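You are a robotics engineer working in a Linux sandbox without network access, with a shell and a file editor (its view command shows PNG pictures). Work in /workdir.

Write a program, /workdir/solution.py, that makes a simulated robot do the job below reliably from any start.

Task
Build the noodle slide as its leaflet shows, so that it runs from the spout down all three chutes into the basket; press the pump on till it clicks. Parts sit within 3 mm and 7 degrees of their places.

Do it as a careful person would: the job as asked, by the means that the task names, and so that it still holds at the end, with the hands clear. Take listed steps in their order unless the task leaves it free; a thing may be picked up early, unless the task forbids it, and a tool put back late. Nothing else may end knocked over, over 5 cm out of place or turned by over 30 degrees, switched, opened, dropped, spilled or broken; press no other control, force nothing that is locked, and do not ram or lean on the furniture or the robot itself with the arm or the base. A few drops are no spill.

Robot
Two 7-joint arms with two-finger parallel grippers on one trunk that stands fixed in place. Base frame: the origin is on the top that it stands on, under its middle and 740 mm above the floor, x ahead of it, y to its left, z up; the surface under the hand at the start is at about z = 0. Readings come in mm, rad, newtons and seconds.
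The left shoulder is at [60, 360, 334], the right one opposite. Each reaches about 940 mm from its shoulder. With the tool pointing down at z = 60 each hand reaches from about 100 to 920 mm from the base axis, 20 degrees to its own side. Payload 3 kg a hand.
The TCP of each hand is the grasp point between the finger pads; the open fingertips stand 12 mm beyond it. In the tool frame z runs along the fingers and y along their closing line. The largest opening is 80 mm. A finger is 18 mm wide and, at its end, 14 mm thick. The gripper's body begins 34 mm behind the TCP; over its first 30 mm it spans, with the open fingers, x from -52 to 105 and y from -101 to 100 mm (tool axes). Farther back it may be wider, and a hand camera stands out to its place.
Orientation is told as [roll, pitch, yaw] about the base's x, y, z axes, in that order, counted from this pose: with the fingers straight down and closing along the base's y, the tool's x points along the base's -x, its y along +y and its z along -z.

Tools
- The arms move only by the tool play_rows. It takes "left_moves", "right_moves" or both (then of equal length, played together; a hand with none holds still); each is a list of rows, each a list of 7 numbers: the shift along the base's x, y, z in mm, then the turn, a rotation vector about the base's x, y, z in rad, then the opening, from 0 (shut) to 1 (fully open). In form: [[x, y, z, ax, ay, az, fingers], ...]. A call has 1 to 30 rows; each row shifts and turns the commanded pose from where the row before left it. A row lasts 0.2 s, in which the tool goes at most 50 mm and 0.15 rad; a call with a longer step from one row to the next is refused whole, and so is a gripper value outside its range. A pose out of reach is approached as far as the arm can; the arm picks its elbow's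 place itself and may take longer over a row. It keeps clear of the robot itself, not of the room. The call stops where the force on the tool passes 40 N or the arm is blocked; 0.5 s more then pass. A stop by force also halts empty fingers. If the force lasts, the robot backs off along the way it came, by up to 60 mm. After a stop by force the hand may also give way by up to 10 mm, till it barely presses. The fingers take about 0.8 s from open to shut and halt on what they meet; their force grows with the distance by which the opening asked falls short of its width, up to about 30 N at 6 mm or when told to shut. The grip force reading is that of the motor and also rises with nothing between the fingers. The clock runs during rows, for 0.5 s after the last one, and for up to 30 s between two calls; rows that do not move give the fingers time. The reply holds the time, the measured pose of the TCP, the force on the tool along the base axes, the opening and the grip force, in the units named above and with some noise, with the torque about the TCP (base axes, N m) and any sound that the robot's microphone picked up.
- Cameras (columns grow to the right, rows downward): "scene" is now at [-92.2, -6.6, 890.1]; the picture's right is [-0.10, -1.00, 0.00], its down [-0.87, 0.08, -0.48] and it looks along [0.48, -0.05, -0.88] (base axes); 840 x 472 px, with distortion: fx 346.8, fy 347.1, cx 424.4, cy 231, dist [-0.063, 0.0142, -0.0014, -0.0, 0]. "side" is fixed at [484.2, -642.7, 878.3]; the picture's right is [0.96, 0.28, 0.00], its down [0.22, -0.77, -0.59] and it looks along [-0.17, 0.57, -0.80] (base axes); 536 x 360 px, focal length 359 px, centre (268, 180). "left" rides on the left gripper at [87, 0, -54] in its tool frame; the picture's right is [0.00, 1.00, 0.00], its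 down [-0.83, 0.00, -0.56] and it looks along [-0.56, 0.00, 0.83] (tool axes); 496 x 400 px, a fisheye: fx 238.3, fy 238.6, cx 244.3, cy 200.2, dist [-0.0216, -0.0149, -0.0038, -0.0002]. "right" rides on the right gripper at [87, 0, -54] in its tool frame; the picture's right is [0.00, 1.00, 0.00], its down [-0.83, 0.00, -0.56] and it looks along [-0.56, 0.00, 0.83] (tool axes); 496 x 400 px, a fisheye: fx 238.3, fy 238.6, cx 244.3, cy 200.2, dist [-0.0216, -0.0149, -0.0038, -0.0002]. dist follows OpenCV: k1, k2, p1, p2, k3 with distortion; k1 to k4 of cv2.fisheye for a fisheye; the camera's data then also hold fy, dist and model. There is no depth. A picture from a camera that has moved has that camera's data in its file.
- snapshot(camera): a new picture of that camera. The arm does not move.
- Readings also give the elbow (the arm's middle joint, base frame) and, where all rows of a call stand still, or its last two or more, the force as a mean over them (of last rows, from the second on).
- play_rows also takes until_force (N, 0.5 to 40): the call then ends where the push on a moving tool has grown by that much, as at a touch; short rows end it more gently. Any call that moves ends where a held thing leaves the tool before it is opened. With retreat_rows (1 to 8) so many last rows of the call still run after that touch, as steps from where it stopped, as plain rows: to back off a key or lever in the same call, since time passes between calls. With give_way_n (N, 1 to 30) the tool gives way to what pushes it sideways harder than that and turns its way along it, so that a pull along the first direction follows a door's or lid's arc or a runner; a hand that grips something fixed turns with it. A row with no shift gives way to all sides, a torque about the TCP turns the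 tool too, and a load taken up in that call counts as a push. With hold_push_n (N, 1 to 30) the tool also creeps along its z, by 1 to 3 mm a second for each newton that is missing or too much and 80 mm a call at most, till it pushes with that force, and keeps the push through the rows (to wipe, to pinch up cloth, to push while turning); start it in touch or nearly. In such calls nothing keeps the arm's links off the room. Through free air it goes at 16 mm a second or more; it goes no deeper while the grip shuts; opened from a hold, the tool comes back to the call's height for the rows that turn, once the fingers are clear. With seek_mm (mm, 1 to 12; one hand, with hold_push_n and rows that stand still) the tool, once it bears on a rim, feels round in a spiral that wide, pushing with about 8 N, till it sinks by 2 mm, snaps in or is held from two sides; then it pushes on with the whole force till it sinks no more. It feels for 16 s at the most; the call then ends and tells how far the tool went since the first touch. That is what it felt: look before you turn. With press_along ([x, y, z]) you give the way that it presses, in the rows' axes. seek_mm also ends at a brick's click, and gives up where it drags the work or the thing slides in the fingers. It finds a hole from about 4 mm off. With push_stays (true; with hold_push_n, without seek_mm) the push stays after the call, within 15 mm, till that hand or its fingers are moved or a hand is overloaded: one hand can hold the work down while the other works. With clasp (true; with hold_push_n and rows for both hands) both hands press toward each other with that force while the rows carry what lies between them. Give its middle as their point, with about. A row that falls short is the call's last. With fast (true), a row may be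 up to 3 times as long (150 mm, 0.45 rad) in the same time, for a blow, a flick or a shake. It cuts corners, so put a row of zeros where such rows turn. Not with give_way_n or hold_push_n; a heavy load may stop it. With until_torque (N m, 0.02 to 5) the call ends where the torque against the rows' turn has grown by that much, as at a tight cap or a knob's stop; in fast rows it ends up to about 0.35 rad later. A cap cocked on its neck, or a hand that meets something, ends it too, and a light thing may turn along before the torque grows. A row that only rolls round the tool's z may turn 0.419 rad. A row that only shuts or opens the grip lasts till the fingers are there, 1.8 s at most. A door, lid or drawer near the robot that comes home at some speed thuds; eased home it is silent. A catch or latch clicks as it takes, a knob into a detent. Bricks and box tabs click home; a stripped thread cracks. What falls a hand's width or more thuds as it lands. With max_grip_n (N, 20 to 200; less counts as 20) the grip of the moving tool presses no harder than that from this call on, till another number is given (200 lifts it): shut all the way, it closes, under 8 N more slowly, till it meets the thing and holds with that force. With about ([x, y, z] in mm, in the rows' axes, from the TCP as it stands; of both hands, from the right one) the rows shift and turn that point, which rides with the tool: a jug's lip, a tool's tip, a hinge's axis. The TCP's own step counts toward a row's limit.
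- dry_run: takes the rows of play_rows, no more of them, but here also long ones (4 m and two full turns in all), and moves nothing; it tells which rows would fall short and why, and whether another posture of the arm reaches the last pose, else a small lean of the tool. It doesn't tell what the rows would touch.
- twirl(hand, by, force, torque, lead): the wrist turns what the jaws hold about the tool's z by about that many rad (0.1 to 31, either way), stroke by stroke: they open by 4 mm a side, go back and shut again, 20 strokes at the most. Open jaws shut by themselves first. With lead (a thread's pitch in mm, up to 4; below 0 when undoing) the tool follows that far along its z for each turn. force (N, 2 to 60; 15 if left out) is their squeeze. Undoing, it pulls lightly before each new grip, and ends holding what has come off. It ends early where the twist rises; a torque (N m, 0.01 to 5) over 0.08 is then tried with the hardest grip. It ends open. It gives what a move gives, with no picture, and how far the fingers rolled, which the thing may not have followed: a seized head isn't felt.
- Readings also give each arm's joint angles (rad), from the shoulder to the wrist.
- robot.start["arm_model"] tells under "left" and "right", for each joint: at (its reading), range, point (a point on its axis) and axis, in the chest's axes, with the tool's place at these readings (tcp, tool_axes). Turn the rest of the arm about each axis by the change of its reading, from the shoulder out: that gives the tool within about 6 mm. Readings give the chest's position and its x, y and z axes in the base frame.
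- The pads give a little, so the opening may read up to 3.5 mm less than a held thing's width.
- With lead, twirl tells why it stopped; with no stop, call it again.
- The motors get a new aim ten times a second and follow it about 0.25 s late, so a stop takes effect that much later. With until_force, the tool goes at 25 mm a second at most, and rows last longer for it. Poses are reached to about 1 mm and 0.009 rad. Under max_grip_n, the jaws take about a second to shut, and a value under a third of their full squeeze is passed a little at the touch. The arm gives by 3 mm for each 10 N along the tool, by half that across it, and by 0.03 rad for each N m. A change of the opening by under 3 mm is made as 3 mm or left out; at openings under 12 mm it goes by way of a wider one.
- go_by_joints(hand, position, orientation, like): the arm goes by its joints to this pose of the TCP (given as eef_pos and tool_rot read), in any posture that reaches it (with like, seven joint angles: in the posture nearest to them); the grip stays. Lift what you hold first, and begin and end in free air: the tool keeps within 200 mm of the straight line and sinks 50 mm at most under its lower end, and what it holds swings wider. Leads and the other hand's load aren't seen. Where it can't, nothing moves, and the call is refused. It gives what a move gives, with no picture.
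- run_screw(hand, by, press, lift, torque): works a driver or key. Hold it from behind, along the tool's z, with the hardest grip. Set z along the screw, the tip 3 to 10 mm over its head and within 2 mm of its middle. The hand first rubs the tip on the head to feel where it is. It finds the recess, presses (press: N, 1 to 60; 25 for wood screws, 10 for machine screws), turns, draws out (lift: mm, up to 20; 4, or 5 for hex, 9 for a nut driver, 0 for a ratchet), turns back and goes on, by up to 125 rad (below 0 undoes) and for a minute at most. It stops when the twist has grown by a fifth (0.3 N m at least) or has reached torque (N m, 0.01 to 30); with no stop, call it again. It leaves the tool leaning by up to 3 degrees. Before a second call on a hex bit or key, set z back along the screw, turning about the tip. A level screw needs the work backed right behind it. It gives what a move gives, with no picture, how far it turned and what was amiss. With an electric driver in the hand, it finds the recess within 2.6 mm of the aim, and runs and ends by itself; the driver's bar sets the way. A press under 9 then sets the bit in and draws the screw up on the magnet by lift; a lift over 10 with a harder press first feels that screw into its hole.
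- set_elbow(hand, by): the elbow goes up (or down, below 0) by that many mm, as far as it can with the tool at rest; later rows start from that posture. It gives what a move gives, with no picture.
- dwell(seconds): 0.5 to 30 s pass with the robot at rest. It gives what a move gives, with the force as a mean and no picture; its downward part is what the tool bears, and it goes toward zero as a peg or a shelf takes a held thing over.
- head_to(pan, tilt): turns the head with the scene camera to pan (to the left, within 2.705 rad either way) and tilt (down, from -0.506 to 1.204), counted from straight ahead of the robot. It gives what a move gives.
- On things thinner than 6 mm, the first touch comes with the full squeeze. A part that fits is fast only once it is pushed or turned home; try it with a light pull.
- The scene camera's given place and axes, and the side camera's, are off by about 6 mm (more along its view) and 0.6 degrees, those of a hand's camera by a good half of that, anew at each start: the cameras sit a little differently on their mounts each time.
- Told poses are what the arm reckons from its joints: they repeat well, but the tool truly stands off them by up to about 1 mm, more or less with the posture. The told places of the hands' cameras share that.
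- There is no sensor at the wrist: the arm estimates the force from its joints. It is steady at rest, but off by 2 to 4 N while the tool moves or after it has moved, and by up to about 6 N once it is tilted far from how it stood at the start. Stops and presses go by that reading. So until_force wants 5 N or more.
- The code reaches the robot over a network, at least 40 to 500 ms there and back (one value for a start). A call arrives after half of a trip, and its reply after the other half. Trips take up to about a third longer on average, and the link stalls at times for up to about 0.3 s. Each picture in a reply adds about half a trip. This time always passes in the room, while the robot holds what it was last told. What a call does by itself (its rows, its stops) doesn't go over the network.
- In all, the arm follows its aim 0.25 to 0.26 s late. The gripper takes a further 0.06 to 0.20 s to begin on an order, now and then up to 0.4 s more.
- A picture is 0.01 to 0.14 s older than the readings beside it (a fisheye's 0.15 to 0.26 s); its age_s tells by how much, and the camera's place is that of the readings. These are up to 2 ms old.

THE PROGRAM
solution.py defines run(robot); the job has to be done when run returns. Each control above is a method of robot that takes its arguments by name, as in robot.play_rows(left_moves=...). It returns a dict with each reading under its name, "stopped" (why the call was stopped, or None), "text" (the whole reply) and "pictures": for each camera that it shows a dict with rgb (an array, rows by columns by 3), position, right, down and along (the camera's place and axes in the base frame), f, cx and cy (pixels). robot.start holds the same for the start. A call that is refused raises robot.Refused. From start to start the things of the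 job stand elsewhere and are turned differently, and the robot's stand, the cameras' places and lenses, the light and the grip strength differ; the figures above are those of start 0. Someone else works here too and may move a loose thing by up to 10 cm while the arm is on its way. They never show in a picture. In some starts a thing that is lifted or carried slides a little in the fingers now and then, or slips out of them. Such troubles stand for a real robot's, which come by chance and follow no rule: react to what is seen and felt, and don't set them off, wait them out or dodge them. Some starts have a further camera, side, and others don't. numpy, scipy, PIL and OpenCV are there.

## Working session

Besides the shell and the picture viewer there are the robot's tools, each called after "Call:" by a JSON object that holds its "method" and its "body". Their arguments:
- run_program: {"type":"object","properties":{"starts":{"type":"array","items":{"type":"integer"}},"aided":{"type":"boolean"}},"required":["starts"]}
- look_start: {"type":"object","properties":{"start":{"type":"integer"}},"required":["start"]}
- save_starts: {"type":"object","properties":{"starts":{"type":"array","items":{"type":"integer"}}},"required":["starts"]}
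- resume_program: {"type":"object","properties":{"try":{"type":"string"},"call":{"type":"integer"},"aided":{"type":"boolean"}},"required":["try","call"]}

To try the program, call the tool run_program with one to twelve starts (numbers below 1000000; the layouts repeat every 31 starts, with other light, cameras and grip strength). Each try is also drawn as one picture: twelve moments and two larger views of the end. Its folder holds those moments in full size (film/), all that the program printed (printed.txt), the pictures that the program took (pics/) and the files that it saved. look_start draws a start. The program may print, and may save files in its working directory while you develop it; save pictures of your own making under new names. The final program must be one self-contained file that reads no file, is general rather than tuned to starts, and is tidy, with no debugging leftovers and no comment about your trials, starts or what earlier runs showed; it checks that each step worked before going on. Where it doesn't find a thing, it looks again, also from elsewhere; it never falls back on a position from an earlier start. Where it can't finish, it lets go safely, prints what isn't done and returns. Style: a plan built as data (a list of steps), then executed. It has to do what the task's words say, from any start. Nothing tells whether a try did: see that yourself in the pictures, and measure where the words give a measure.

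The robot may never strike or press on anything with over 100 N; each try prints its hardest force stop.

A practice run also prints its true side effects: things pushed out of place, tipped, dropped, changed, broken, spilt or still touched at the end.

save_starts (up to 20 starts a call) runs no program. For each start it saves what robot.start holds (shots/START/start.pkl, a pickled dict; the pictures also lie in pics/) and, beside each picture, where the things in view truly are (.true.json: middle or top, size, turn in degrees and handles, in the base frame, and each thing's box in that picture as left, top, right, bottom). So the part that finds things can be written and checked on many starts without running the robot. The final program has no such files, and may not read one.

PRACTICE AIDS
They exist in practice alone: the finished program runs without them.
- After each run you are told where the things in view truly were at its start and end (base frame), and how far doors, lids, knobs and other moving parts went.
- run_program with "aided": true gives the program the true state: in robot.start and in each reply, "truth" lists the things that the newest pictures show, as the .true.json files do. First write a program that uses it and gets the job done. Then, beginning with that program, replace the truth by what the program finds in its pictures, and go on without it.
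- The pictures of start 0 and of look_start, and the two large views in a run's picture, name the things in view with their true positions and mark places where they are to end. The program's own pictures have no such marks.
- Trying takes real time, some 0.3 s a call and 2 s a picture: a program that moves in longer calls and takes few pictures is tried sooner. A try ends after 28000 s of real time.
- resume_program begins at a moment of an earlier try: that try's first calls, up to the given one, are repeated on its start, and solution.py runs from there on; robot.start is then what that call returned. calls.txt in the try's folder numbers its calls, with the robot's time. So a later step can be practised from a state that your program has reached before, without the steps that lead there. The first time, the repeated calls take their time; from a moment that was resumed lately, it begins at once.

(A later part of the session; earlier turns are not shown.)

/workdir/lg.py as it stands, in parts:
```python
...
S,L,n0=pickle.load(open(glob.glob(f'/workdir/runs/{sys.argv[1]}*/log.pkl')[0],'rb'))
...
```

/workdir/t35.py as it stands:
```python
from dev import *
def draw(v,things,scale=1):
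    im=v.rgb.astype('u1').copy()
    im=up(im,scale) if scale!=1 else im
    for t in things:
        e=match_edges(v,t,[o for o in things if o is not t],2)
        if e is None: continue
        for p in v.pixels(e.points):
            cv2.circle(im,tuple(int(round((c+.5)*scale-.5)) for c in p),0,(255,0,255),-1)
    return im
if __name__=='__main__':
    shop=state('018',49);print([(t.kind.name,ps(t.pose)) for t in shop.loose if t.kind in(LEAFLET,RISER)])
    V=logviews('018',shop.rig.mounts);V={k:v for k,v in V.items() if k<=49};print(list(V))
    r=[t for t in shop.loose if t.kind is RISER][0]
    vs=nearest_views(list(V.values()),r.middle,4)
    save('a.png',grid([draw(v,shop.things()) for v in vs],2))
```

```bash
cd /workdir && cat src/h_room.py src/i_plan.py
```

```text
# ---------------------------------------------------------------------------
# Free space, and paths through it
# ---------------------------------------------------------------------------

FLOOR = 9.0             # just above the boards that the parts lie on
HIGH = 400.0            # a hand at this height is well above everything
TIGHT, ROOMY = 1.5, 16.0
HEAD_STAND = np.concatenate([thinned(cylinder(55, z, z + 1).reshape(-1, 3), 5) for z in range(0, 900, 15)])


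@dataclass(eq=False)
class Stance:
    """An arm's hand, its pose, joint angles and opening, and the points of what it holds (in the tool frame)."""
    hand: str
    tool: np.ndarray
    q: np.ndarray
    opening: float = MAX_OPENING
    load: np.ndarray = field(default_factory=lambda: np.zeros((0, 3)))


class Room:
    """What one arm has to keep clear of: the things, the table, the other arm, and all beyond the workplace."""

    def __init__(self, rig, hand, things, other, bounds, floor):
        self.hand, self.arm, self.bounds, self.floor = hand, rig.arms[hand], bounds, floor
        self.middle = np.array([420, bounds[:, 1].mean() + 100 * SIDE[hand]])
        far_arm = rig.arms[other.hand]
        self.far_balls, self.far_berth = far_arm.balls(other.q)[0], far_arm.berth
        far_hand = apply(other.tool, np.concatenate([hand_skin(round(other.opening)), other.load]))
        cloud = Cloud(np.concatenate([HEAD_STAND, far_hand, *(thing.skin for thing in things)]))
        self.tree, self.hand_gap = cloud.tree, cloud.gap
        self.near = self.arm.ball_link <= 1

    def link_gap(self, q, tools, opening, shy=0.0):
        """The least gap of the links to anything, and of the hand to the links, over many postures.

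        The hand's gap to the other arm's shoulder, which the robot guards more widely, counts as less by shy."""
        balls, radii = self.arm.balls(q), self.arm.ball_radius
        moving = self.arm.ball_link > 1
        centres, sizes = balls[:, moving], radii[moving]
        gaps = [(self.tree.query(centres, distance_upper_bound=100)[0] - sizes).min(),
                (centres[..., 2] - sizes).min() - self.floor,
                (centres[..., :2] - sizes[:, None] - self.bounds[0]).min(),
                (self.bounds[1] - centres[..., :2] - sizes[:, None]).min(),
                (np.linalg.norm(centres[:, :, None] - self.far_balls, axis=3) - sizes[:, None] - self.far_berth).min()]
        berth = np.concatenate([self.arm.berth[self.near], self.far_berth + shy * self.near])
        for tool, own in zip(tools, balls):
            others = apply(inv(tool), np.concatenate([own[self.near], self.far_balls]))
            gaps.append((box_distances(others, hand_boxes(opening)) - berth).min())
        return min(gaps)

    def is_clear(self, stance, tools, margin):
        """Whether the hand and its load keep a margin at all these poses."""
        corners = box_corners(hand_boxes(stance.opening))
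        for tool in tools:
            extent, load = apply(tool, corners), apply(tool, stance.load)
            if (min(extent[:, 2].min(), load[:, 2].min(initial=np.inf)) < self.floor + margin
                    or (extent[:, :2] < self.bounds[0]).any() or (extent[:, :2] > self.bounds[1]).any()
                    or self.hand_gap(tool, stance.opening) < margin
                    or self.tree.query(load, distance_upper_bound=margin)[0].min(initial=np.inf) < margin):
                return False
        return True

    def postures(self, tool, opening, like=None, margin=10):
        """Good joint angles for a tool pose, best first, as (cost, angles)."""
        (options,), (reached,) = self.arm.postures(tool)
        found = []
        for q in options[reached]:
            cost = 12 * max(0.0, 0.27 - self.arm.slack(q)) + 0.7 * abs(q[2]) + 0.3 * abs(q[4]) + 2 * max(0.0, 1.8 - q[3])
            if self.arm.slack(q) > 0.06 and (gap := self.link_gap(q, [tool], opening, 1.5 * margin)) > margin:
                found.append((cost + max(0.0, 10 - gap) + (0 if like is None else 0.3 * np.abs(q - like).sum()), q))
        return sorted(found, key=lambda entry: entry[0])

    def ascent(self, stance, height):
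        """Up to a height, if need be slanting inwards or off the shoulder: the poses and the angles at the top, or None."""
        rise, here = max(0.0, height - stance.tool[2, 3]), place_of(stance.tool)[:2]
        inwards, outwards = self.middle - here, unit(here - self.arm.shoulder[:2])
        slants = itertools.product((0.3 * inwards, 70 * outwards, 0.6 * inwards, 140 * outwards), (0.4 * rise, 0))
        for aside, straight in ((np.zeros(2), rise), *slants):
            corner, top = raised(stance.tool, straight), shift(*aside, rise) @ stance.tool
            first, second = evenly([stance.tool, corner]), evenly([corner, top]) if aside.any() else []
            postures = self.arm.follow(stance.q, first + second)
            if (postures is not None and self.link_gap(postures, first + second, stance.opening) > 0
                    and self.is_clear(stance, first, TIGHT) and self.is_clear(stance, second[1:], ROOMY / 2)):
                return first + second, postures[-1]
        return None

    def path(self, start, goal, q):
        """Up, across and down to a tool pose: the poses on the way and the stance at the end, or None."""
        end = Stance(start.hand, goal, q, start.opening, start.load)
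        for lift in (0, 30, 70, 120, 180, 250):
            height = min(start.tool[2, 3], goal[2, 3]) + lift
            rising = self.ascent(start, height)
            sinking = rising and self.ascent(end, height)
            if not sinking:
                continue
            up, over = rising[0][-1], sinking[0][-1]
            arc = self.arm.tools(np.linspace(rising[1], sinking[1], 8))
            arc = [nudged(pose, step_between(arc[0], up) * (1 - t) + step_between(arc[-1], over) * t)
                   for pose, t in zip(arc, np.linspace(0, 1, 8))]
            across = evenly(arc)
            near = [min(gap_between(pose, tool)[0] for tool in (start.tool, goal)) < 15 for pose in across]
            if all(self.is_clear(start, [pose], TIGHT if close else ROOMY) for pose, close in zip(across, near)):
                poses = rising[0] + across + sinking[0][-2::-1] + [goal]
                postures = self.arm.follow(start.q, poses)
                if postures is not None and self.link_gap(postures[::2], poses[::2], start.opening) > 0:
                    return poses, Stance(start.hand, goal, postures[-1], start.opening, start.load)
        return None


def raised(pose, height):
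    return shift(0, 0, height) @ pose


def backed(tool, distance):
    return tool @ shift(0, 0, -distance)


def evenly(poses, mm=35.0, rad=0.12):
    """Poses a row apart along the line through the given ones."""
    steps = [step_between(a, b) for a, b in zip(poses, poses[1:])]
    rows = np.cumsum([0] + [max(np.linalg.norm(s[:3]) / mm, np.linalg.norm(s[3:]) / rad, 1e-6) for s in steps])
    places = np.interp(np.linspace(0, rows[-1], int(rows[-1]) + 2)[1:-1], rows, np.arange(len(poses)))
    return [nudged(poses[int(t)], steps[int(t)] * (t % 1)) for t in places] + [poses[-1]]


# ---------------------------------------------------------------------------
# Choosing grasps, hand-overs and ways
# ---------------------------------------------------------------------------

STAND_OFF = 70.0        # the hand looks at a part from this far before it takes it and after it has left it
LIFT = 55.0
HOVER = PEG_LENGTH + 24.0


@dataclass(eq=False)
class Grasp:
    tool: np.ndarray        # in the part's frame
    width: float
    opening: float          # of the fingers as they come and go
    cost: float = 0.0

    @property
    def lean(self):
        return tilt_of(self.tool @ FINGERS_DOWN)


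@dataclass
class Pick:
    hand: str
    grasp: Grasp
    q: np.ndarray           # at the stand-off
    lifted: Stance = None
    cost: float = 0.0


@dataclass
class HandOver:
    meeting: np.ndarray     # the part's pose
    giver_q: np.ndarray
    taker: Pick


@dataclass
class Delivery:
    seat: np.ndarray
    q: np.ndarray           # at the hover
    cost: float


@dataclass(frozen=True)
class Effort:
    """How far the planner goes to find a way."""
    fine: bool              # more grasps, with less room to spare
    lean: float             # degrees by which the hand may lean as it sets the part down
    hand_overs: int


EFFORTS = (Effort(False, 55, 0), Effort(False, 55, 1), Effort(True, 55, 0), Effort(True, 55, 1),
           Effort(True, 100, 0), Effort(True, 100, 1))
ASIDE = (Effort(False, 55, 0), Effort(True, 65, 0))     # for setting a part down on the way


def grasps_of(kind, pose, fine):
    """The grasps of a part, with some closing level however it lies."""
    level = np.degrees(np.arctan2(pose[2, 1], pose[2, 0])) if tilt_of(pose) > 8 else 0.0
    stride, leeway, found = (0.5, 8.0, []) if fine else (1.0, 14.0, [])
    for grip in (grip for grip in kind.grips if fine or grip.cost < AWKWARD):
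        bearings = level + np.arange(0, 360, 15 * stride) if grip.all_round else [0]
        pitches = np.interp(np.arange(0, len(grip.pitches) - 0.9, stride), range(len(grip.pitches)), grip.pitches)
        flips = (0,) if grip.all_round and np.allclose(grip.pose[:2, 2:], 0) else (0, 180)
        for pitch, flip in itertools.product(np.unique(wrap(np.append(pitches, -pitches))), flips):
            tool = grip.pose @ turn(Y, pitch) @ turn(Z, flip) @ FINGERS_DOWN @ shift(0, 0, -PAD_MIDDLE)
            found += [Grasp(turn(Z, b) @ tool, grip.width, grip.width + leeway, grip.cost) for b in bearings]
    return found


@functools.cache
def all_grasps(kind, fine):
    return [grasp for grasp in grasps_of(kind, np.eye(4), fine) if grasp.cost < AWKWARD]


def kept_still(kind, grasp, before, after):
    """The grasp, turned back by as much as a round part is newly seen to be turned about its axis."""
    back = turn(Z, -yaw_of(inv(before) @ after) if kind.round_body else 0)
    return replace(grasp, tool=back @ grasp.tool)


def load_of(kind, grasp):
    return apply(inv(grasp.tool), thinned(kind.mesh.skin, 5))


@functools.cache
def cloud_of(kind):
    return Cloud(kind.mesh.skin)


def fits_round(kind, grasp):
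    """Whether the fingers can come down on the part and shut without meeting it elsewhere."""
    gap = cloud_of(kind).gap
    return (gap(grasp.tool, grasp.width + 4) > 0.3
            and all(gap(backed(grasp.tool, d), grasp.opening) > 1.5 for d in (0, 15, 30)))


def depth_in_floor(kind, pose, grasp):
    """By how much the open hand would be too low for what the part rests on."""
    ground = np.clip(apply(pose, kind.mesh.corners)[:, 2].min(), 0, FLOOR)
    heights = apply(pose @ grasp.tool, box_corners(hand_boxes(grasp.opening)))[:, 2]
    return max(0.0, ground + 2 - heights.min(), FLOOR + 2 - heights[:8 * len(PALM_BOXES)].min())


class Planner:
    """Finds how a part can get from a pose to one of some seats. With a goal, these are stops on the way there."""

    def __init__(self, shop, part, pose, seats, goal=()):
        self.shop, self.part, self.kind, self.pose, self.seats, self.goal = shop, part, part.kind, pose, seats, goal
        self.rooms = {hand: shop.room(hand, without=part, other=shop.resting(OTHER[hand])) for hand in SIDE}
        self.picks, self.seatings = functools.cache(self._picks), functools.cache(self._seatings)
        self.dead_ends = {}

    def leads_on(self, seat):
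        if self.goal and id(seat) not in self.dead_ends:
            onward = Planner(self.shop, self.part, seat, self.goal)
            self.dead_ends[id(seat)] = not any(onward.best_pick(effort) for effort in EFFORTS[:2])
        return not self.dead_ends.get(id(seat))

    def has_failed(self, pose):
        return any(mm < 4 and angle < 12 for mm, angle in (gap_between(pose, bad) for bad in self.shop.failed))

    def pick_by(self, hand, grasp, margin):
        """How a hand gets to a grasp of the part and lifts it, or None."""
        room, tool, opening = self.rooms[hand], self.pose @ grasp.tool, grasp.opening
        coming = [backed(tool, d) for d in (15, 30, 50, STAND_OFF)]
        going = [raised(tool, z) for z in (20, 40, LIFT)]
        gap = room.hand_gap(tool, opening)
        if (gap < 2 or self.has_failed(tool) or not fits_round(self.kind, grasp)
                or any(room.hand_gap(t, opening) < 2 for t in coming + going)):
            return None
        for strain, q in room.postures(tool, opening, margin=margin):
            before, after = room.arm.follow(q, coming), room.arm.follow(q, going)
            if before is not None and after is not None and room.link_gap(before, coming, opening) > 0:
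                lifted = Stance(hand, going[-1], after[-1], grasp.width, load_of(self.kind, grasp))
                across = max(0.0, -SIDE[hand] * tool[1, 3] - 180) / 30
                return Pick(hand, grasp, before[-1], lifted, grasp.cost + strain + across + max(0.0, 12 - gap) / 3)
        return None

    def _picks(self, hand, fine):
        """Ways for a hand to take the part where it lies."""
        options = []
        for grasp in grasps_of(self.kind, self.pose, fine):
            tool = self.pose @ grasp.tool
            tilt, slant = tilt_of(tool @ FINGERS_DOWN), np.degrees(np.arcsin(min(1.0, abs(tool[2, 1]))))
            short = depth_in_floor(self.kind, self.pose, grasp) / -tool[2, 2] if tilt < 62 else np.inf
            if short < 5:
                cost = grasp.cost + tilt / 15 + slant / 20 + short / 3 + (grasp.lean / 15 if grasp.lean < 55 else 0)
                options.append(replace(grasp, tool=backed(grasp.tool, short), cost=cost))
        picks = (self.pick_by(hand, grasp, 0 if fine else 10) for grasp in sorted(options, key=lambda g: g.cost))
        return list(itertools.islice(filter(None, picks), 150 if fine else 60))

    def can_get_to(self, pick):
        stand_off = backed(self.pose @ pick.grasp.tool, STAND_OFF)
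        return self.rooms[pick.hand].ascent(Stance(pick.hand, stand_off, pick.q, pick.grasp.opening), HIGH) is not None

    def _seatings(self, hand, grasp, lean):
        """The seats at which this hand can set the part down and let go, leaning by so many degrees at most."""
        room, opening, found = self.rooms[hand], grasp.opening, []
        for seat in self.seats:
            tool = seat @ grasp.tool
            if tilt_of(tool @ FINGERS_DOWN) > lean:
                continue
            going = [backed(tool, d) for d in (25, 50, STAND_OFF)]
            gap = min(room.hand_gap(t, opening) for t in (tool, raised(tool, 20), raised(tool, HOVER), *going))
            if gap < 3 or depth_in_floor(self.kind, seat, grasp) > 2:
                continue
            for strain, q in room.postures(tool, opening)[:1]:
                before, after = room.arm.follow(q, [raised(tool, HOVER)]), room.arm.follow(q, going)
                if before is not None and after is not None and room.link_gap(after, going, opening) > 0:
                    found.append(Delivery(seat, before[-1], strain + max(0.0, 14 - gap) / 3))
        return found

    def delivery(self, stance, grasp, effort):
        """How the holding hand gets the part to a seat, or None."""
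        room = self.rooms[stance.hand]
        options = [replace(option, cost=option.cost + 0.25 * np.abs(option.q - stance.q).max())
                   for option in self.seatings(stance.hand, grasp, effort.lean) if not self.dead_ends.get(id(option.seat))]
        for option in sorted(options, key=lambda option: option.cost)[:6]:
            tool = option.seat @ grasp.tool
            way = room.path(stance, raised(tool, HOVER), option.q)
            if way and room.arm.follow(way[1].q, [tool, backed(tool, STAND_OFF)]) is not None and self.leads_on(option.seat):
                return option
        return None

    def takers(self, giver, grasp, effort):
        """Grasps by which the other hand can take the part from this one, best first."""
        holding = Cloud(apply(grasp.tool, hand_skin(round(grasp.width))))
        leaving = Cloud(np.concatenate([apply(backed(grasp.tool, d), hand_skin(round(grasp.opening))) for d in (0, 25)]))
        last, options, found = effort.hand_overs == 1, [], []
        for other in all_grasps(self.kind, effort.fine):
            apart = np.degrees(np.arccos(np.clip(other.tool[:3, 2] @ grasp.tool[:3, 2], -1, 1)))
            if apart > 65 and not (last and other.lean > effort.lean - 8):
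                options.append((other.cost + last * other.lean / 8 + max(0, 100 - apart) / 20, other))
        for cost, other in sorted(options, key=lambda entry: entry[0]):
            gap = leaving.gap(other.tool, other.width)
            for d in (0, 20, 45) if gap > 3 else ():
                gap = min(gap, holding.gap(backed(other.tool, d), other.opening))
            if gap > 3 and fits_round(self.kind, other):
                onward = [option.cost for option in self.seatings(OTHER[giver], other, effort.lean)] if last else [0]
                if onward:
                    found.append((cost + max(0.0, 10 - gap) / 2 + min(onward), other))
            if len(found) == 8:
                break
        return [other for _, other in sorted(found, key=lambda entry: entry[0])]

    def meetings(self, giver, grasp, other):
        """Poses of the part at which both hands can hold it, best first, with both arms' angles."""
        arms, side = self.shop.rig.arms, SIDE[giver]
        ahead, back = grasp.tool[:3, 2], other.tool[:3, 2]
        middle = np.clip(self.shop.middle, -100, 100)
        ups = [-back, -back - ahead / 2, -back - ahead]
        if np.linalg.norm(back + ahead) < 0.5:
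            ups = [sign * np.cross(grasp.tool[:3, 1], ahead) for sign in (1, -1)]
        poses = []
        for up, swing in itertools.product(ups, (0, -30, 30, -60, 60)):
            turned = turn(Z, swing - 90 * side) @ inv(frame(ahead - back, up, place_of(grasp.tool)))
            poses += [shift(x, middle + y * side, z) @ turned
                      for x, y, z in itertools.product((300, 400), (-170, 0, 170), (230, 330))]
        poses = np.array(poses)
        costs, angles = poses[:, 2, 3] / 200, []
        for hand, tool in ((giver, grasp.tool), (OTHER[giver], other.tool)):
            q, reached = arms[hand].postures(poses @ tool, (0.0, -0.8, 0.8))
            strain = 12 * np.maximum(0, 0.45 - arms[hand].slack(q)) + 0.5 * np.abs(q[..., 2])
            strain[~reached] = np.inf
            costs = costs + strain.min(axis=1)
            angles.append(q[np.arange(len(q)), strain.argmin(axis=1)])
        return [(poses[k], angles[0][k], angles[1][k]) for k in np.argsort(costs)[:60] if costs[k] < 7]

    def roomy_meetings(self, stance, grasp, other):
        """Those meetings that are well clear of all else, and that the taker can get to."""
        giver, taker = stance.hand, OTHER[stance.hand]
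        for meeting, giver_q, taker_q in self.meetings(giver, grasp, other):
            giving = replace(stance, tool=meeting @ grasp.tool, q=giver_q)
            taking = Stance(taker, meeting @ other.tool, taker_q, other.width, load_of(self.kind, other))
            if self.has_failed(meeting) or not all(self.rooms[s.hand].is_clear(s, [s.tool], FAR - 1) for s in (giving, taking)):
                continue
            room = self.shop.room(taker, without=self.part, other=giving)
            coming = room.arm.follow(taker_q, [backed(taking.tool, d) for d in (35, STAND_OFF)])
            if coming is not None and room.link_gap(taker_q, [taking.tool], other.width) > 15:
                waiting = Stance(taker, backed(taking.tool, STAND_OFF), coming[-1], other.opening)
                if room.ascent(waiting, HIGH):
                    yield HandOver(meeting, giver_q, Pick(taker, other, coming[-1], taking))

    def hand_over(self, stance, grasp, effort):
        """How the holding hand passes the part on, so that it gets to a seat, or None."""
        room, rest = self.rooms[stance.hand], replace(effort, hand_overs=effort.hand_overs - 1)
        for other in self.takers(stance.hand, grasp, effort)[:3]:
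            for plan in itertools.islice(self.roomy_meetings(stance, grasp, other), 5):
                giving = plan.meeting @ grasp.tool
                way = room.path(stance, giving, plan.giver_q)
                if (way and room.arm.follow(way[1].q, [backed(giving, d) for d in (35, STAND_OFF)]) is not None
                        and self.onward(plan.taker.lifted, other, [rest])):
                    return plan
        return None

    def onward(self, stance, grasp, efforts=EFFORTS):
        """What the holding hand is to do next: a delivery, a hand-over or None."""
        plans = ((self.hand_over if effort.hand_overs else self.delivery)(stance, grasp, effort) for effort in efforts)
        return next(filter(None, plans), None)

    def best_pick(self, effort):
        """The best way to take the part that leads on to a seat, or None."""
        picks = sorted((pick for hand in SIDE for pick in self.picks(hand, effort.fine)), key=lambda pick: pick.cost)
        if effort.hand_overs:
            picks = itertools.islice(filter(self.can_get_to, picks), 30 // effort.hand_overs ** 2)
            return next((pick for pick in picks if self.hand_over(pick.lifted, pick.grasp, effort)), None)
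        least, best = np.inf, None
        for pick in picks:
            found = pick.cost < least - 0.5 and self.delivery(pick.lifted, pick.grasp, effort)
            if found and pick.cost + found.cost < least and self.can_get_to(pick):
                least, best = pick.cost + found.cost, pick
        return best
```

```bash
cd /workdir && cat src/c_arm.py; cat build.py | head -80
```

```text
# ---------------------------------------------------------------------------
# The robot's own shape and kinematics
# ---------------------------------------------------------------------------

MAX_OPENING = 80.0
CAMERA_ON_TOOL = frame(Y, [-0.5623, 0.0, 0.8269], [86.6, 0.0, -53.4])

# Boxes in the tool frame, as (lowest corner, highest corner).
PALM_BOXES = np.array([
    [[-20, -101, -60], [20, 101, -34]],
    [[-30, -102, -110], [30, 102, -52]],
    [[-52, -19, -83], [-28, 19, -44]],
    [[-46, -46, -250], [46, 46, -105]],
    [[-32, -92, -162], [32, 100, -105]],
    [[28, -7, -98], [84, 7, -66]],
    [[75, -15, -82], [112, 15, -46]],
], float)
CAMERA_BOXES = [5, 6]
FINGER_BOXES = np.array([
    [[-9, 0, -7], [9, 14.5, 12]],
    [[-10, 3, -17], [10, 21, -7]],
    [[-10.5, 4, -35], [10.5, 26.5, -17]],
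], float)
HAND_EXTENT = np.array([[[-52, -102, -250], [112, 102, 12]]], float)
PAD_MIDDLE = 2.0
MOST_SWING = 2.0        # rad; beyond it the shoulder is wound up, and few ways lead on
FAR = 25.0              # gaps count up to here


@functools.lru_cache
def hand_boxes(opening):
    one = FINGER_BOXES + Y * opening / 2
    other = one.copy()
    other[:, :, 1] = -one[:, ::-1, 1]
    return np.concatenate([PALM_BOXES, one, other])


def box_corners(boxes):
    return np.concatenate([list(itertools.product(*box.T)) for box in boxes])


@functools.cache
def hand_skin(opening):
    """Points on the hand's faces."""
    points = []
    for low, high in hand_boxes(opening):
        grid = np.array(list(itertools.product(*(np.linspace(a, b, int((b - a) / 8) + 2) for a, b in zip(low, high)))))
        points.append(grid[((grid == low) | (grid == high)).any(axis=1)])
    return np.concatenate(points)


def box_distances(points, boxes):
    """How far each point is from the nearest box."""
    points = np.ascontiguousarray(points.T)
    outside = np.maximum(np.maximum(boxes[:, 0, :, None] - points, points - boxes[:, 1, :, None]), 0)
    return np.sqrt((outside * outside).sum(axis=1).min(axis=0))


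class Cloud:
    """Points, kept in small clusters so that those near a hand are quickly found."""

    def __init__(self, points):
        self.tree = cKDTree(points)
        self.clusters = points[np.pad(self.tree.indices, (0, -len(points) % 24), "edge")].reshape(-1, 24, 3)
        self.centres = self.clusters.mean(axis=1)
        self.radii = np.linalg.norm(self.clusters - self.centres[:, None], axis=2).max(axis=1)

    def gap(self, tool, opening):
        """The gap to a hand, up to FAR."""
        axes, place, boxes = tool[:3, :3], place_of(tool), hand_boxes(opening)
        near = box_distances((self.centres - place) @ axes, HAND_EXTENT) - self.radii < FAR
        distances, radii = box_distances((self.centres[near] - place) @ axes, boxes), self.radii[near]
        points = self.clusters[near][distances - radii < (distances + radii).min(initial=FAR)].reshape(-1, 3)
        return box_distances((points - place) @ axes, boxes).min(initial=FAR)


class Arm:
    """Kinematics of one arm, for many postures at once, and balls that enclose its links."""

    def __init__(self, start, side):
        model = start["arm_model"][side]
        chest = shift(start["chest position"])
        chest[:3, :3] = np.transpose(start["chest axes"])
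        self.at = np.array(model["at"])
        self.low, self.high = np.transpose(model["range"])
        self.points = apply(chest, model["point"])
        self.axes = unit(np.array(model["axis"]) @ chest[:3, :3].T)
        self.tool = chest @ frame(model["tool_axes"][0], model["tool_axes"][2], model["tcp"])
        self.shoulder = self.points[1]
        self.sense = np.sign(self.axes[0, 2])
        self.twists = np.zeros((7, 4, 4))
        self.twists[:, :3, :3] = np.cross(np.eye(3), self.axes[:, None])
        self.twists[:, :3, 3] = np.cross(self.points, self.axes)
        self._enclose_links()

    def _enclose_links(self):
        _, shoulder, bend, elbow, wrist, _, flange = self.points
        _, pitch2, _, pitch4, roll5, pitch6, _ = self.axes
        upper = unit(bend - shoulder)
        fore = roll5 * np.sign(roll5 @ (wrist - elbow))
        along = self.tool[:3, 2]
        balls = [(0, shoulder - Z * d, 62) for d in (280, 235, 190, 145, 100)]
        pedestal = len(balls)
        balls += [(0, shoulder - pitch2 * d, 60) for d in (20, 75)]
        balls += [(1, shoulder + pitch2 * d, 60) for d in (20, 75)]
        balls += [(1, shoulder + upper * d, 60) for d in (110, 170)]
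        balls += [(2, bend - upper * d, 57) for d in (90, 40)]
        balls += [(2, elbow + pitch4 * d, 55) for d in (15, 60)]
        balls += [(3, elbow - pitch4 * d, 55) for d in (15, 60)]
        balls += [(3, wrist - fore * d, 58) for d in (330, 280)]
        balls += [(4, wrist - fore * a + pitch6 * b, r) for a, b, r in
                  ((220, 0, 60), (175, 45, 50), (120, 80, 36), (70, 88, 36), (0, 45, 58), (0, 78, 54))]
        balls += [(5, wrist, 52), (5, flange - along * 100, 52), (5, flange - along * 140, 52)]
        balls += [(6, flange - along * 40, 48)]
        self.ball_link = np.array([b[0] for b in balls])
        self.ball_centre = np.array([[*b[1], 1.0] for b in balls])
        self.ball_radius = np.array([b[2] for b in balls], float)
        self.berth = self.ball_radius + np.where(np.arange(len(balls)) < pedestal, 41, 10)  # the robot keeps this off

    def links(self, q):
        """How each link has moved since the model's readings: (postures, 7, 4, 4)."""
        angle = (np.atleast_2d(q) - self.at)[:, :, None, None]
        moved = np.eye(4) + np.sin(angle) * self.twists + (1 - np.cos(angle)) * (self.twists @ self.twists)
        for i in range(1, 7):
            moved[:, i] = moved[:, i - 1] @ moved[:, i]
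        return moved

    def tools(self, q):
        return self.links(q)[:, 6] @ self.tool

    def balls(self, q):
        return (self.links(q)[:, self.ball_link, :3] @ self.ball_centre[:, :, None])[..., 0]

    def solve(self, q, goals, rounds):
        """Least joint motion from q towards tool poses; also tells which were reached."""
        q = np.array(np.atleast_2d(q), float)
        lever = 250.0
        for k in range(rounds + 1):
            moved = self.links(q)
            tool = moved[:, 6] @ self.tool
            twist = Rotation.from_matrix(goals[..., :3, :3] @ tool[:, :3, :3].transpose(0, 2, 1)).as_rotvec()
            error = np.hstack([(goals[..., :3, 3] - tool[:, :3, 3]) / lever, twist])
            size = np.linalg.norm(error, axis=1, keepdims=True)
            if k == rounds or size.max() < 1e-3:
                break
            axes = (moved[:, :, :3, :3] @ self.axes[:, :, None])[..., 0]
            points = (moved[:, :, :3, :3] @ self.points[:, :, None])[..., 0] + moved[:, :, :3, 3]
            J = np.concatenate([np.cross(axes, tool[:, None, :3, 3] - points) / lever, axes], axis=2)
            error *= np.minimum(1, 0.5 / (size + 1e-9))
            for _ in range(2):
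                normal = J.transpose(0, 2, 1) @ J + 2e-3 * np.eye(6)
                step = (J @ np.linalg.solve(normal, error[:, :, None]))[..., 0]
                pinned = ((q >= self.high) & (step > 0)) | ((q <= self.low) & (step < 0))
                if not pinned.any():
                    break
                J = J * ~pinned[:, :, None]
            q = np.clip(q + step, self.low, self.high)
        return q, size[:, 0] < 5e-3

    def follow(self, q, poses):
        """The postures in which the arm goes through the poses, or None where it can't."""
        postures = []
        for pose in poses:
            (q,), (reached,) = self.solve(q, pose, 5)
            if not reached or self.slack(q) < 0.03:
                return None
            postures.append(q)
        return np.array(postures)

    def postures(self, goals, swings=(0.0, -0.6, 0.6, -1.2, 1.2)):
        """Postures with the elbow swung to either side: (goals, swings, 7), and which reach."""
        goals = np.repeat(np.reshape(goals, (-1, 4, 4)), len(swings), axis=0)
        swing = np.resize(swings, len(goals))
        flange = goals[:, :3, 3] - 200 * goals[:, :3, 2] - self.shoulder
        bearing = np.arctan2(flange[:, 1], flange[:, 0])
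        far = np.clip((np.hypot(flange[:, 0], flange[:, 1]) - 300) / 450, 0, 1)
        yaw = np.arctan2(-goals[:, 1, 0] - goals[:, 0, 1], goals[:, 1, 1] - goals[:, 0, 0])
        middle = (self.low[6] + self.high[6]) / 2
        roll = middle + wrap(self.sense * (bearing - yaw) - middle, 2 * np.pi)
        seeds = np.column_stack([self.sense * bearing + 0.9 * swing, 0.2 + 0.6 * far + 0.3 * np.abs(swing),
                                 -swing, 2.6 - 1.3 * far, 0.7 * swing, np.full(len(goals), 1.0), roll])
        q, reached = self.solve(np.clip(seeds, self.low, self.high), goals, 30)
        reached &= (np.abs(q[:, [0, 2]]) < MOST_SWING).all(axis=1)
        return q.reshape(-1, len(swings), 7), reached.reshape(-1, len(swings))

    def slack(self, q):
        """How far the tightest joint is from its end, in rad."""
        return np.minimum(q - self.low, self.high - q).min(axis=-1)
import glob,sys,re
src=''.join(open(f).read() for f in sorted(glob.glob('/workdir/src/[a-w]_*.py')))
if len(sys.argv)>1 and sys.argv[1]=='final':
    src=''.join(l for l in src.splitlines(True) if '#DEV' not in l)
else:
    src+=open('/workdir/devtail.py').read()
    if len(sys.argv)>1: src+=open(sys.argv[1]).read()
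    else: src+="\n_run=run\ndef run(robot): dev_run(robot,_run)\n"
open('/workdir/solution.py','w').write(src)
compile(src,'solution.py','exec')
```

```bash
cd /workdir && (dmesg 2>/dev/null | grep -i -E "oom|killed" | tail -5); ls runs/022_start96 runs/022_start97; cat runs/022_start96/printed.txt | tail -3; cat devtail.py; cat dev.py rp.py
```

```text
runs/022_start96:
pics
printed.txt
solution.py

runs/022_start97:
pics
printed.txt
solution.py
fit pump (black post): the pump is not where it was
fit pump (black post): the left hand ended 121 mm and 0 degrees short (None)
fit pump (black post): the pump has slipped out of the fingers

import pickle, time, traceback, os
def ps(v):
    if isinstance(v,np.ndarray) and v.shape==(4,4):
        if abs(v[2,2])>.9 and np.linalg.norm(v[:3,3])<25 and gap_between(np.eye(4),v)[1]<25:
            return '<%.1f %.1f %.1f|%.1f %.1f %.1f>'%tuple(step_between(np.eye(4),v)*[1,1,1,57.3,57.3,57.3])
        w=v@FINGERS_DOWN if v[2,2]<-.5 else v
        return '(%.1f %.1f %.1f y%.1f t%.1f)'%(*v[:3,3],yaw_of(w),tilt_of(w))
    if isinstance(v,np.ndarray): return str(v.round(1).tolist()).replace(',','')
    if isinstance(v,float): return '%.2f'%v
    return str(v)
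NOTES=[];REC=[None]
def note(*a):
    line=('%d '%REC[0].n if REC[0] else '')+' '.join(ps(v) for v in a);NOTES.append(line)
    if VERBOSE: print(line)
VERBOSE=False
class Recorder:
    def __init__(s,robot,n=0): s.robot=robot;s.start=robot.start;s.Refused=robot.Refused;s.log=[];s.n=n;REC[0]=s
    def __getattr__(s,name):
        def call(**k):
            s.n+=1
            try: r=getattr(s.robot,name)(**k)
            except s.Refused as e:
                s.log.append((name,k,'REFUSED '+str(e)));note('REFUSED',name,e);raise
            s.log.append((name,k,dict(r)))
            if r.get('stopped') and name!='dry_run': note('   stop:',r['stopped'][:90])
            for key in r:
                if 'sound' in key or 'heard' in key: note('   sound:',key,r[key])
            return r
        return call
def dev_run(robot,body):
    rec=Recorder(robot);t0=time.process_time()
    try: body(rec)
    except Exception: traceback.print_exc();NOTES.append(traceback.format_exc())
    print('calls',rec.n,'pics',sum(c[0]=='snapshot' for c in rec.log),'cpu %.0f'%(time.process_time()-t0),'clock',[c[2]['time'] for c in rec.log if 'time' in c[2] and not isinstance(c[2],str)][-1:])
    pickle.dump((STATES,RAW),open('states.pkl','wb'));pickle.dump((dict(robot.start),rec.log,rec.n-len(rec.log)),open('log.pkl','wb'));open('notes.txt','w').write('\n'.join(NOTES)+'\n')
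def resumed(robot):
    S=pickle.load(open('/workdir/shots/0/start.pkl','rb'))
    robot.start={**S,**robot.start};return Rig(robot)
STATES={};RAW={};KN={k.name:k for k in (LEAFLET,BASIN,PAD,*PARTS)}
def dump(shop):
    if not isinstance(shop.rig.robot,Recorder) or shop.hold: return
    def th(t):
        for v in t.views:
            if id(v) not in RAW:
                d={k:x for k,x in v.__dict__.items() if k not in('colours','mount')};d['rgb']=v.rgb.astype('u1');d['pads']=[]
                d['cam']=[c for c,m in shop.rig.mounts.items() if m is v.mount][0];RAW[id(v)]=d;KEEP.append(v)
        return t.kind.name,t.pose.copy(),[id(v) for v in t.views],t.clicked
    STATES[REC[0].n]=dict(basin=th(shop.basin),loose=[th(t) for t in shop.loose],
        stacks={k:[th(t) for t in v] for k,v in shop.stacks.items()},mounts={k:m.copy() for k,m in shop.rig.mounts.items()},asked=dict(shop.rig.asked),state={k:v for k,v in shop.rig.state.items() if k!='pictures'})
KEEP=[]
def restore(rig,run,n=None):
    import glob
    S,raw=pickle.load(open(glob.glob(f'/workdir/runs/{run}*/states.pkl')[0],'rb'));S=S[n or min(S)];shop=Shop(rig);V={}
    for c in rig.mounts: rig.mounts[c][:]=S['mounts'][c]
    def view(i):
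        if i not in V:
            v=V[i]=View.__new__(View);v.__dict__.update(raw[i]);v.rgb=v.rgb.astype('f4');v.colours=colour_maps(v.rgb);v.mount=rig.mounts[v.cam]
        return V[i]
    def th(t): return Thing(KN[t[0]],t[1],[view(i) for i in t[2]],(*t,True)[3])
    shop.basin=th(S['basin']);shop.loose=[th(t) for t in S['loose']+S.get('scenery',[])]
    shop.stacks={k:[th(t) for t in v] for k,v in S['stacks'].items()};rig.asked=S['asked'];shop.floor=FLOOR;shop.saved=S
    return shop
def resume(robot,run,n,steps=None):
    def body(rec):
        rec.n=n;shop=restore(resumed(rec),run,n)
        B=Builder(shop);print('left',len(carry_out(B)));clear_hands(B)
    dev_run(robot,body)
import glob,time,sys
for f in sorted(glob.glob('/workdir/src/[a-w]_*.py')): exec(compile(open(f).read(),f,'exec'))
exec(open('/workdir/devtail.py').read())
import tools
from tools import save,grid,up,log,load,pickle
np.set_printoptions(precision=2,suppress=True,linewidth=200)
_S=load(0);ARMS={h:Arm(_S,h) for h in('left','right')}
def tool_of(s,h):
    T=shift(s[h+'_eef_pos']);T[:3,:3]=Rotation.from_euler('xyz',s[h+'_tool_rot']).as_matrix();return T@FINGERS_DOWN
class Fake:
    Refused=KeyError
    def __init__(s): s.start=_S
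    def snapshot(s,camera): return {'pictures':{camera:s.pic}}
def mkviews(L,mounts=None):
    rig=Rig(Fake());V=[]
    if mounts: rig.mounts=mounts
    for l in L:
        rig.state=l['state'];rig.robot.pic=l['pic'];v=rig.look(l['cam']);v.cam=l['cam'];v.tag=l['tag'];v.tool=rig.tool(v.cam) if v.cam in SIDE else None;V.append(v)
    return V,rig.mounts
def kind_of(name):
    if 'board' in name: return None
    for k in (LEAFLET,BASIN,*PARTS):
        if k.name in name: return k
def mstr(m): return step_between(np.eye(4),m)*[1,1,1,57.3,57.3,57.3]
def ref(s):
    th,M=pickle.load(open('/workdir/ref.pkl','rb'))[s];V,M=mkviews(tools.slog(s),M)
    return [Thing(KN[n],p) for n,p in th],V,M
class Sim:
    """kinematics only"""
    Refused=KeyError
    def __init__(s,start=None):
        s.start=dict(start or _S);s.q={h:np.array(s.start[h+'_joint angles']) for h in SIDE};s.w={h:80. for h in SIDE};s.stop={h:0 for h in SIDE}
        s.cmd={h:tool_of(s.start,h) for h in SIDE};s.n=0
    def reply(s):
        r={'stopped':None,'text':''};s.n+=1
        for h in SIDE:
            T=ARMS[h].tools(s.q[h])[0];r[h+'_eef_pos']=place_of(T);r[h+'_tool_rot']=Rotation.from_matrix((T@FINGERS_DOWN)[:3,:3]).as_euler('xyz')
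            r[h+'_joint angles']=s.q[h];r[h+'_grip_width']=s.w[h];r[h+'_wrist_force']=[0,0,0]
        return r
    def play_rows(s,**k):
        for h in SIDE:
            T=ARMS[h].tools(s.q[h])[0]
            for row in k.get(h+'_moves',[]):
                assert np.linalg.norm(row[:3])<=50 and np.linalg.norm(row[3:6])<=.15,row
                T=nudged(T,np.array(row[:6]));s.q[h]=ARMS[h].solve(s.q[h],T,8)[0][0];s.w[h]=max(row[6]*80,s.stop[h])
        return s.reply()
    def go_by_joints(s,hand,position,orientation,like):
        s.q[hand]=np.array(like);return s.reply()
    def head_to(s,**k): return s.reply()
    def dry_run(s,**k): return {}
def world(run,robot=None):
    if isinstance(run,int): th,M=pickle.load(open('/workdir/ref.pkl','rb'))[run]
    else: th,M=pickle.load(open(glob.glob(f'/workdir/runs/{run}*/world.pkl')[0],'rb'))
    shop=Shop(Rig(robot or Sim()));T=[Thing(KN[n],p) for n,p in th]
    shop.basin=[t for t in T if t.kind is BASIN][0];shop.loose=[t for t in T if t.kind is not BASIN]
    for c in shop.rig.mounts: shop.rig.mounts[c][:]=M[c]
    shop.floor=FLOOR
    if not robot:
        for h in SIDE: shop.rest(h)
    return shop
class Replay:
    def __init__(s,run):
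        s.start,s.log,s.n0=(*pickle.load(open(glob.glob(f'/workdir/runs/{run}*/log.pkl')[0],'rb')),0)[:3];s.n=0;REC[0]=s
    class Refused(Exception): pass
    def __getattr__(s,name):
        def call(**k):
            if s.n>=len(s.log): raise SystemExit('log ends')
            n,kk,r=s.log[s.n];s.n+=1
            if n!=name: raise SystemExit(f'diverged at {s.n}: {name} for {n}')
            if isinstance(r,str): raise s.Refused(r)
            return r
        return call
def logviews(run,mounts=None):
    """call number -> view"""
    R=Replay(run);rig=Rig(Fake());rig.state=dict(R.start);V={};REC[0]=None
    if mounts: rig.mounts=mounts
    for i,(n,k,rep) in enumerate(R.log,1+R.n0):
        if n=='snapshot':
            rig.robot.pic=rep['pictures'][k['camera']];V[i]=v=rig.look(k['camera']);v.cam=k['camera'];v.state=dict(rig.state);v.age=rig.robot.pic['age_s']
            v.tool=rig.tool(v.cam) if v.cam in SIDE else None
        elif not isinstance(rep,str) and n!='dry_run': rig.state.update(rep)
    return V
def state(run,n=None,sim=False):
    rig=Rig(Sim());shop=restore(rig,run,n)
    if sim:
        for h in SIDE: rig.robot.q[h]=np.array(shop.saved['state'][h+'_joint angles'])
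        rig.state.update(rig.robot.reply())
    return shop
from t35 import *
def replay(run,n,upto,hook=None):
    """runs the present code on the log from the state at STEP n, till call upto"""
    R=Replay(run);R.n=n-R.n0;R.log=R.log[:upto-R.n0]
    rig=Rig(R);shop=restore(rig,run,n);rig.state.update(shop.saved['state']);B=Builder(shop)
    try: carry_out(B)
    except SystemExit as e: print(e)
    return shop,B
```

```bash
cd /workdir && cat > ov.sh <<'EOF'
#!/bin/bash
# overview of a run's notes
grep -E "STEP|placed|lowered|TROUBLE" runs/$1/notes.txt | awk '/STEP/{printf "\n%s %s %s:",$1,$3,$4;next} /lowered/{printf " L(%s)",$5;next} /placed/{printf " P(%s,%s)",$5,$8;next} {printf " T@%s[%s %s %s %s]",$1,$4,$5,$6,$7}'; echo
EOF
chmod +x ov.sh; awk '$1>=45 && $1<=110' runs/022_start93/notes.txt | cut -c1-220 | head -50; cat lg.py
```

```text
46 basin (367.3 -2.1 0.2 y-84.7 t0.0) 0.39 <0.0 0.0 0.0|0.0 0.0 0.0> <2.4 1.8 0.6|-0.1 -0.1 0.0> <-1.5 -2.2 9.2|0.1 -0.2 -0.4>
46 basket (477.8 -215.1 8.0 y159.4 t0.0) 0.33 7
46 dish (368.4 -279.4 7.9 y-0.3 t0.0) 0.47 7
46 pump (358.7 -415.3 28.9 y177.8 t90.8) 0.46 7
46 spout (365.7 430.4 8.1 y4.9 t0.0) 0.33 7
46 chute (535.3 330.9 15.2 y73.9 t82.1) 0.48 7
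46 chute (364.4 298.6 7.9 y-85.1 t0.0) 0.47 7
46 chute (445.5 292.2 7.9 y-83.4 t0.0) 0.44 7
46 joint (415.1 -418.6 8.1 y166.6 t0.0) 0.44 7
46 joint (465.0 -334.4 8.1 y164.4 t0.0) 0.43 7
46 joint (274.8 -306.8 7.9 y20.6 t0.0) 0.43 7
46 joint (357.0 -341.6 8.0 y18.5 t0.0) 0.39 7
46 joint (184.2 -353.2 -0.1 y72.6 t0.0) 0.36 7
46 joint (191.3 -415.8 14.5 y-179.6 t90.1) 0.35 6
46 riser (466.0 -404.5 8.1 y1.8 t0.0) 0.38 6
46 basin (367.3 -2.1 0.2 y-84.7 t0.0) 0.39 <0.0 0.0 0.0|0.0 0.0 0.0> <2.4 1.8 0.6|-0.1 -0.1 0.0> <-1.5 -2.2 9.2|0.1 -0.2 -0.4>
46 STEP fit dish (red post) 0
46 pick right (368.4 -279.4 7.9 y-0.3 t0.0) (368.4 -279.4 43.4 y-120.3 t0.0) 0.00
51    loose seen <-0.9 0.0 1.1|-0.2 0.5 0.2> 0.51 1.10
51 dish (367.9 -279.7 8.1 y1.9 t0.0) 0.42 6
54    gripped dish 51.50 <0.2 0.3 1.0|0.1 -0.2 0.0> [-0.4 0.9 1.3]
56    held seen <0.4 -0.2 -1.2|-1.4 1.4 1.7> 0.42 1
56    blind climb right (368.0 -279.9 97.8 y-120.3 t0.3) [2.1 0.9 -1.5 2.8 1.4 0.9 1.5]
58 REFUSED go_by_joints it found no way there; nothing moved
59 REFUSED go_by_joints it found no way there; nothing moved
61 REFUSED go_by_joints it found no way there; nothing moved
63 REFUSED go_by_joints it found no way there; nothing moved
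64 REFUSED go_by_joints it found no way there; nothing moved
66 REFUSED go_by_joints it found no way there; nothing moved
68 REFUSED go_by_joints it found no way there; nothing moved
69 REFUSED go_by_joints it found no way there; nothing moved
71 REFUSED go_by_joints it found no way there; nothing moved
72 REFUSED go_by_joints it found no way there; nothing moved
73 TROUBLE the right hand does not get to its resting place
74 REFUSED go_by_joints it found no way there; nothing moved
75 REFUSED go_by_joints it found no way there; nothing moved
77 REFUSED go_by_joints it found no way there; nothing moved
79 REFUSED go_by_joints it found no way there; nothing moved
80 REFUSED go_by_joints it found no way there; nothing moved
82 REFUSED go_by_joints it found no way there; nothing moved
84 REFUSED go_by_joints it found no way there; nothing moved
85 REFUSED go_by_joints it found no way there; nothing moved
87 REFUSED go_by_joints it found no way there; nothing moved
88 REFUSED go_by_joints it found no way there; nothing moved
89 TROUBLE the right hand does not get to its resting place
90 REFUSED go_by_joints it found no way there; nothing moved
91 REFUSED go_by_joints it found no way there; nothing moved
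93 REFUSED go_by_joints it found no way there; nothing moved
94 REFUSED go_by_joints it found no way there; nothing moved
96 REFUSED go_by_joints it found no way there; nothing moved
from dev import *
S,L,n0=pickle.load(open(glob.glob(f'/workdir/runs/{sys.argv[1]}*/log.pkl')[0],'rb'))
for i in eval(sys.argv[2]):
    n,k,r=L[i-n0-1]
    if isinstance(r,str) or n=='snapshot': print(i,n,r if isinstance(r,str) else '',{a:np.round(b,2) if a!='hand' and a!='camera' else b for a,b in k.items()});continue
    h=k.get('hand') or ('left' if 'left_moves' in k else 'right')
    extra={a:b for a,b in r.items() if not a.startswith(('left_','right_','text','pict','chest','head','stopped in','stops so','time')) and b}
    print(i,n,h,len(k.get(h+'_moves',[])),k.get('until_force',''),ps(tool_of(r,h)),np.array(r[h+'_joint angles']),'w',r[h+'_grip_width'],'F',r[h+'_wrist_force'],str(extra)[:260])
```

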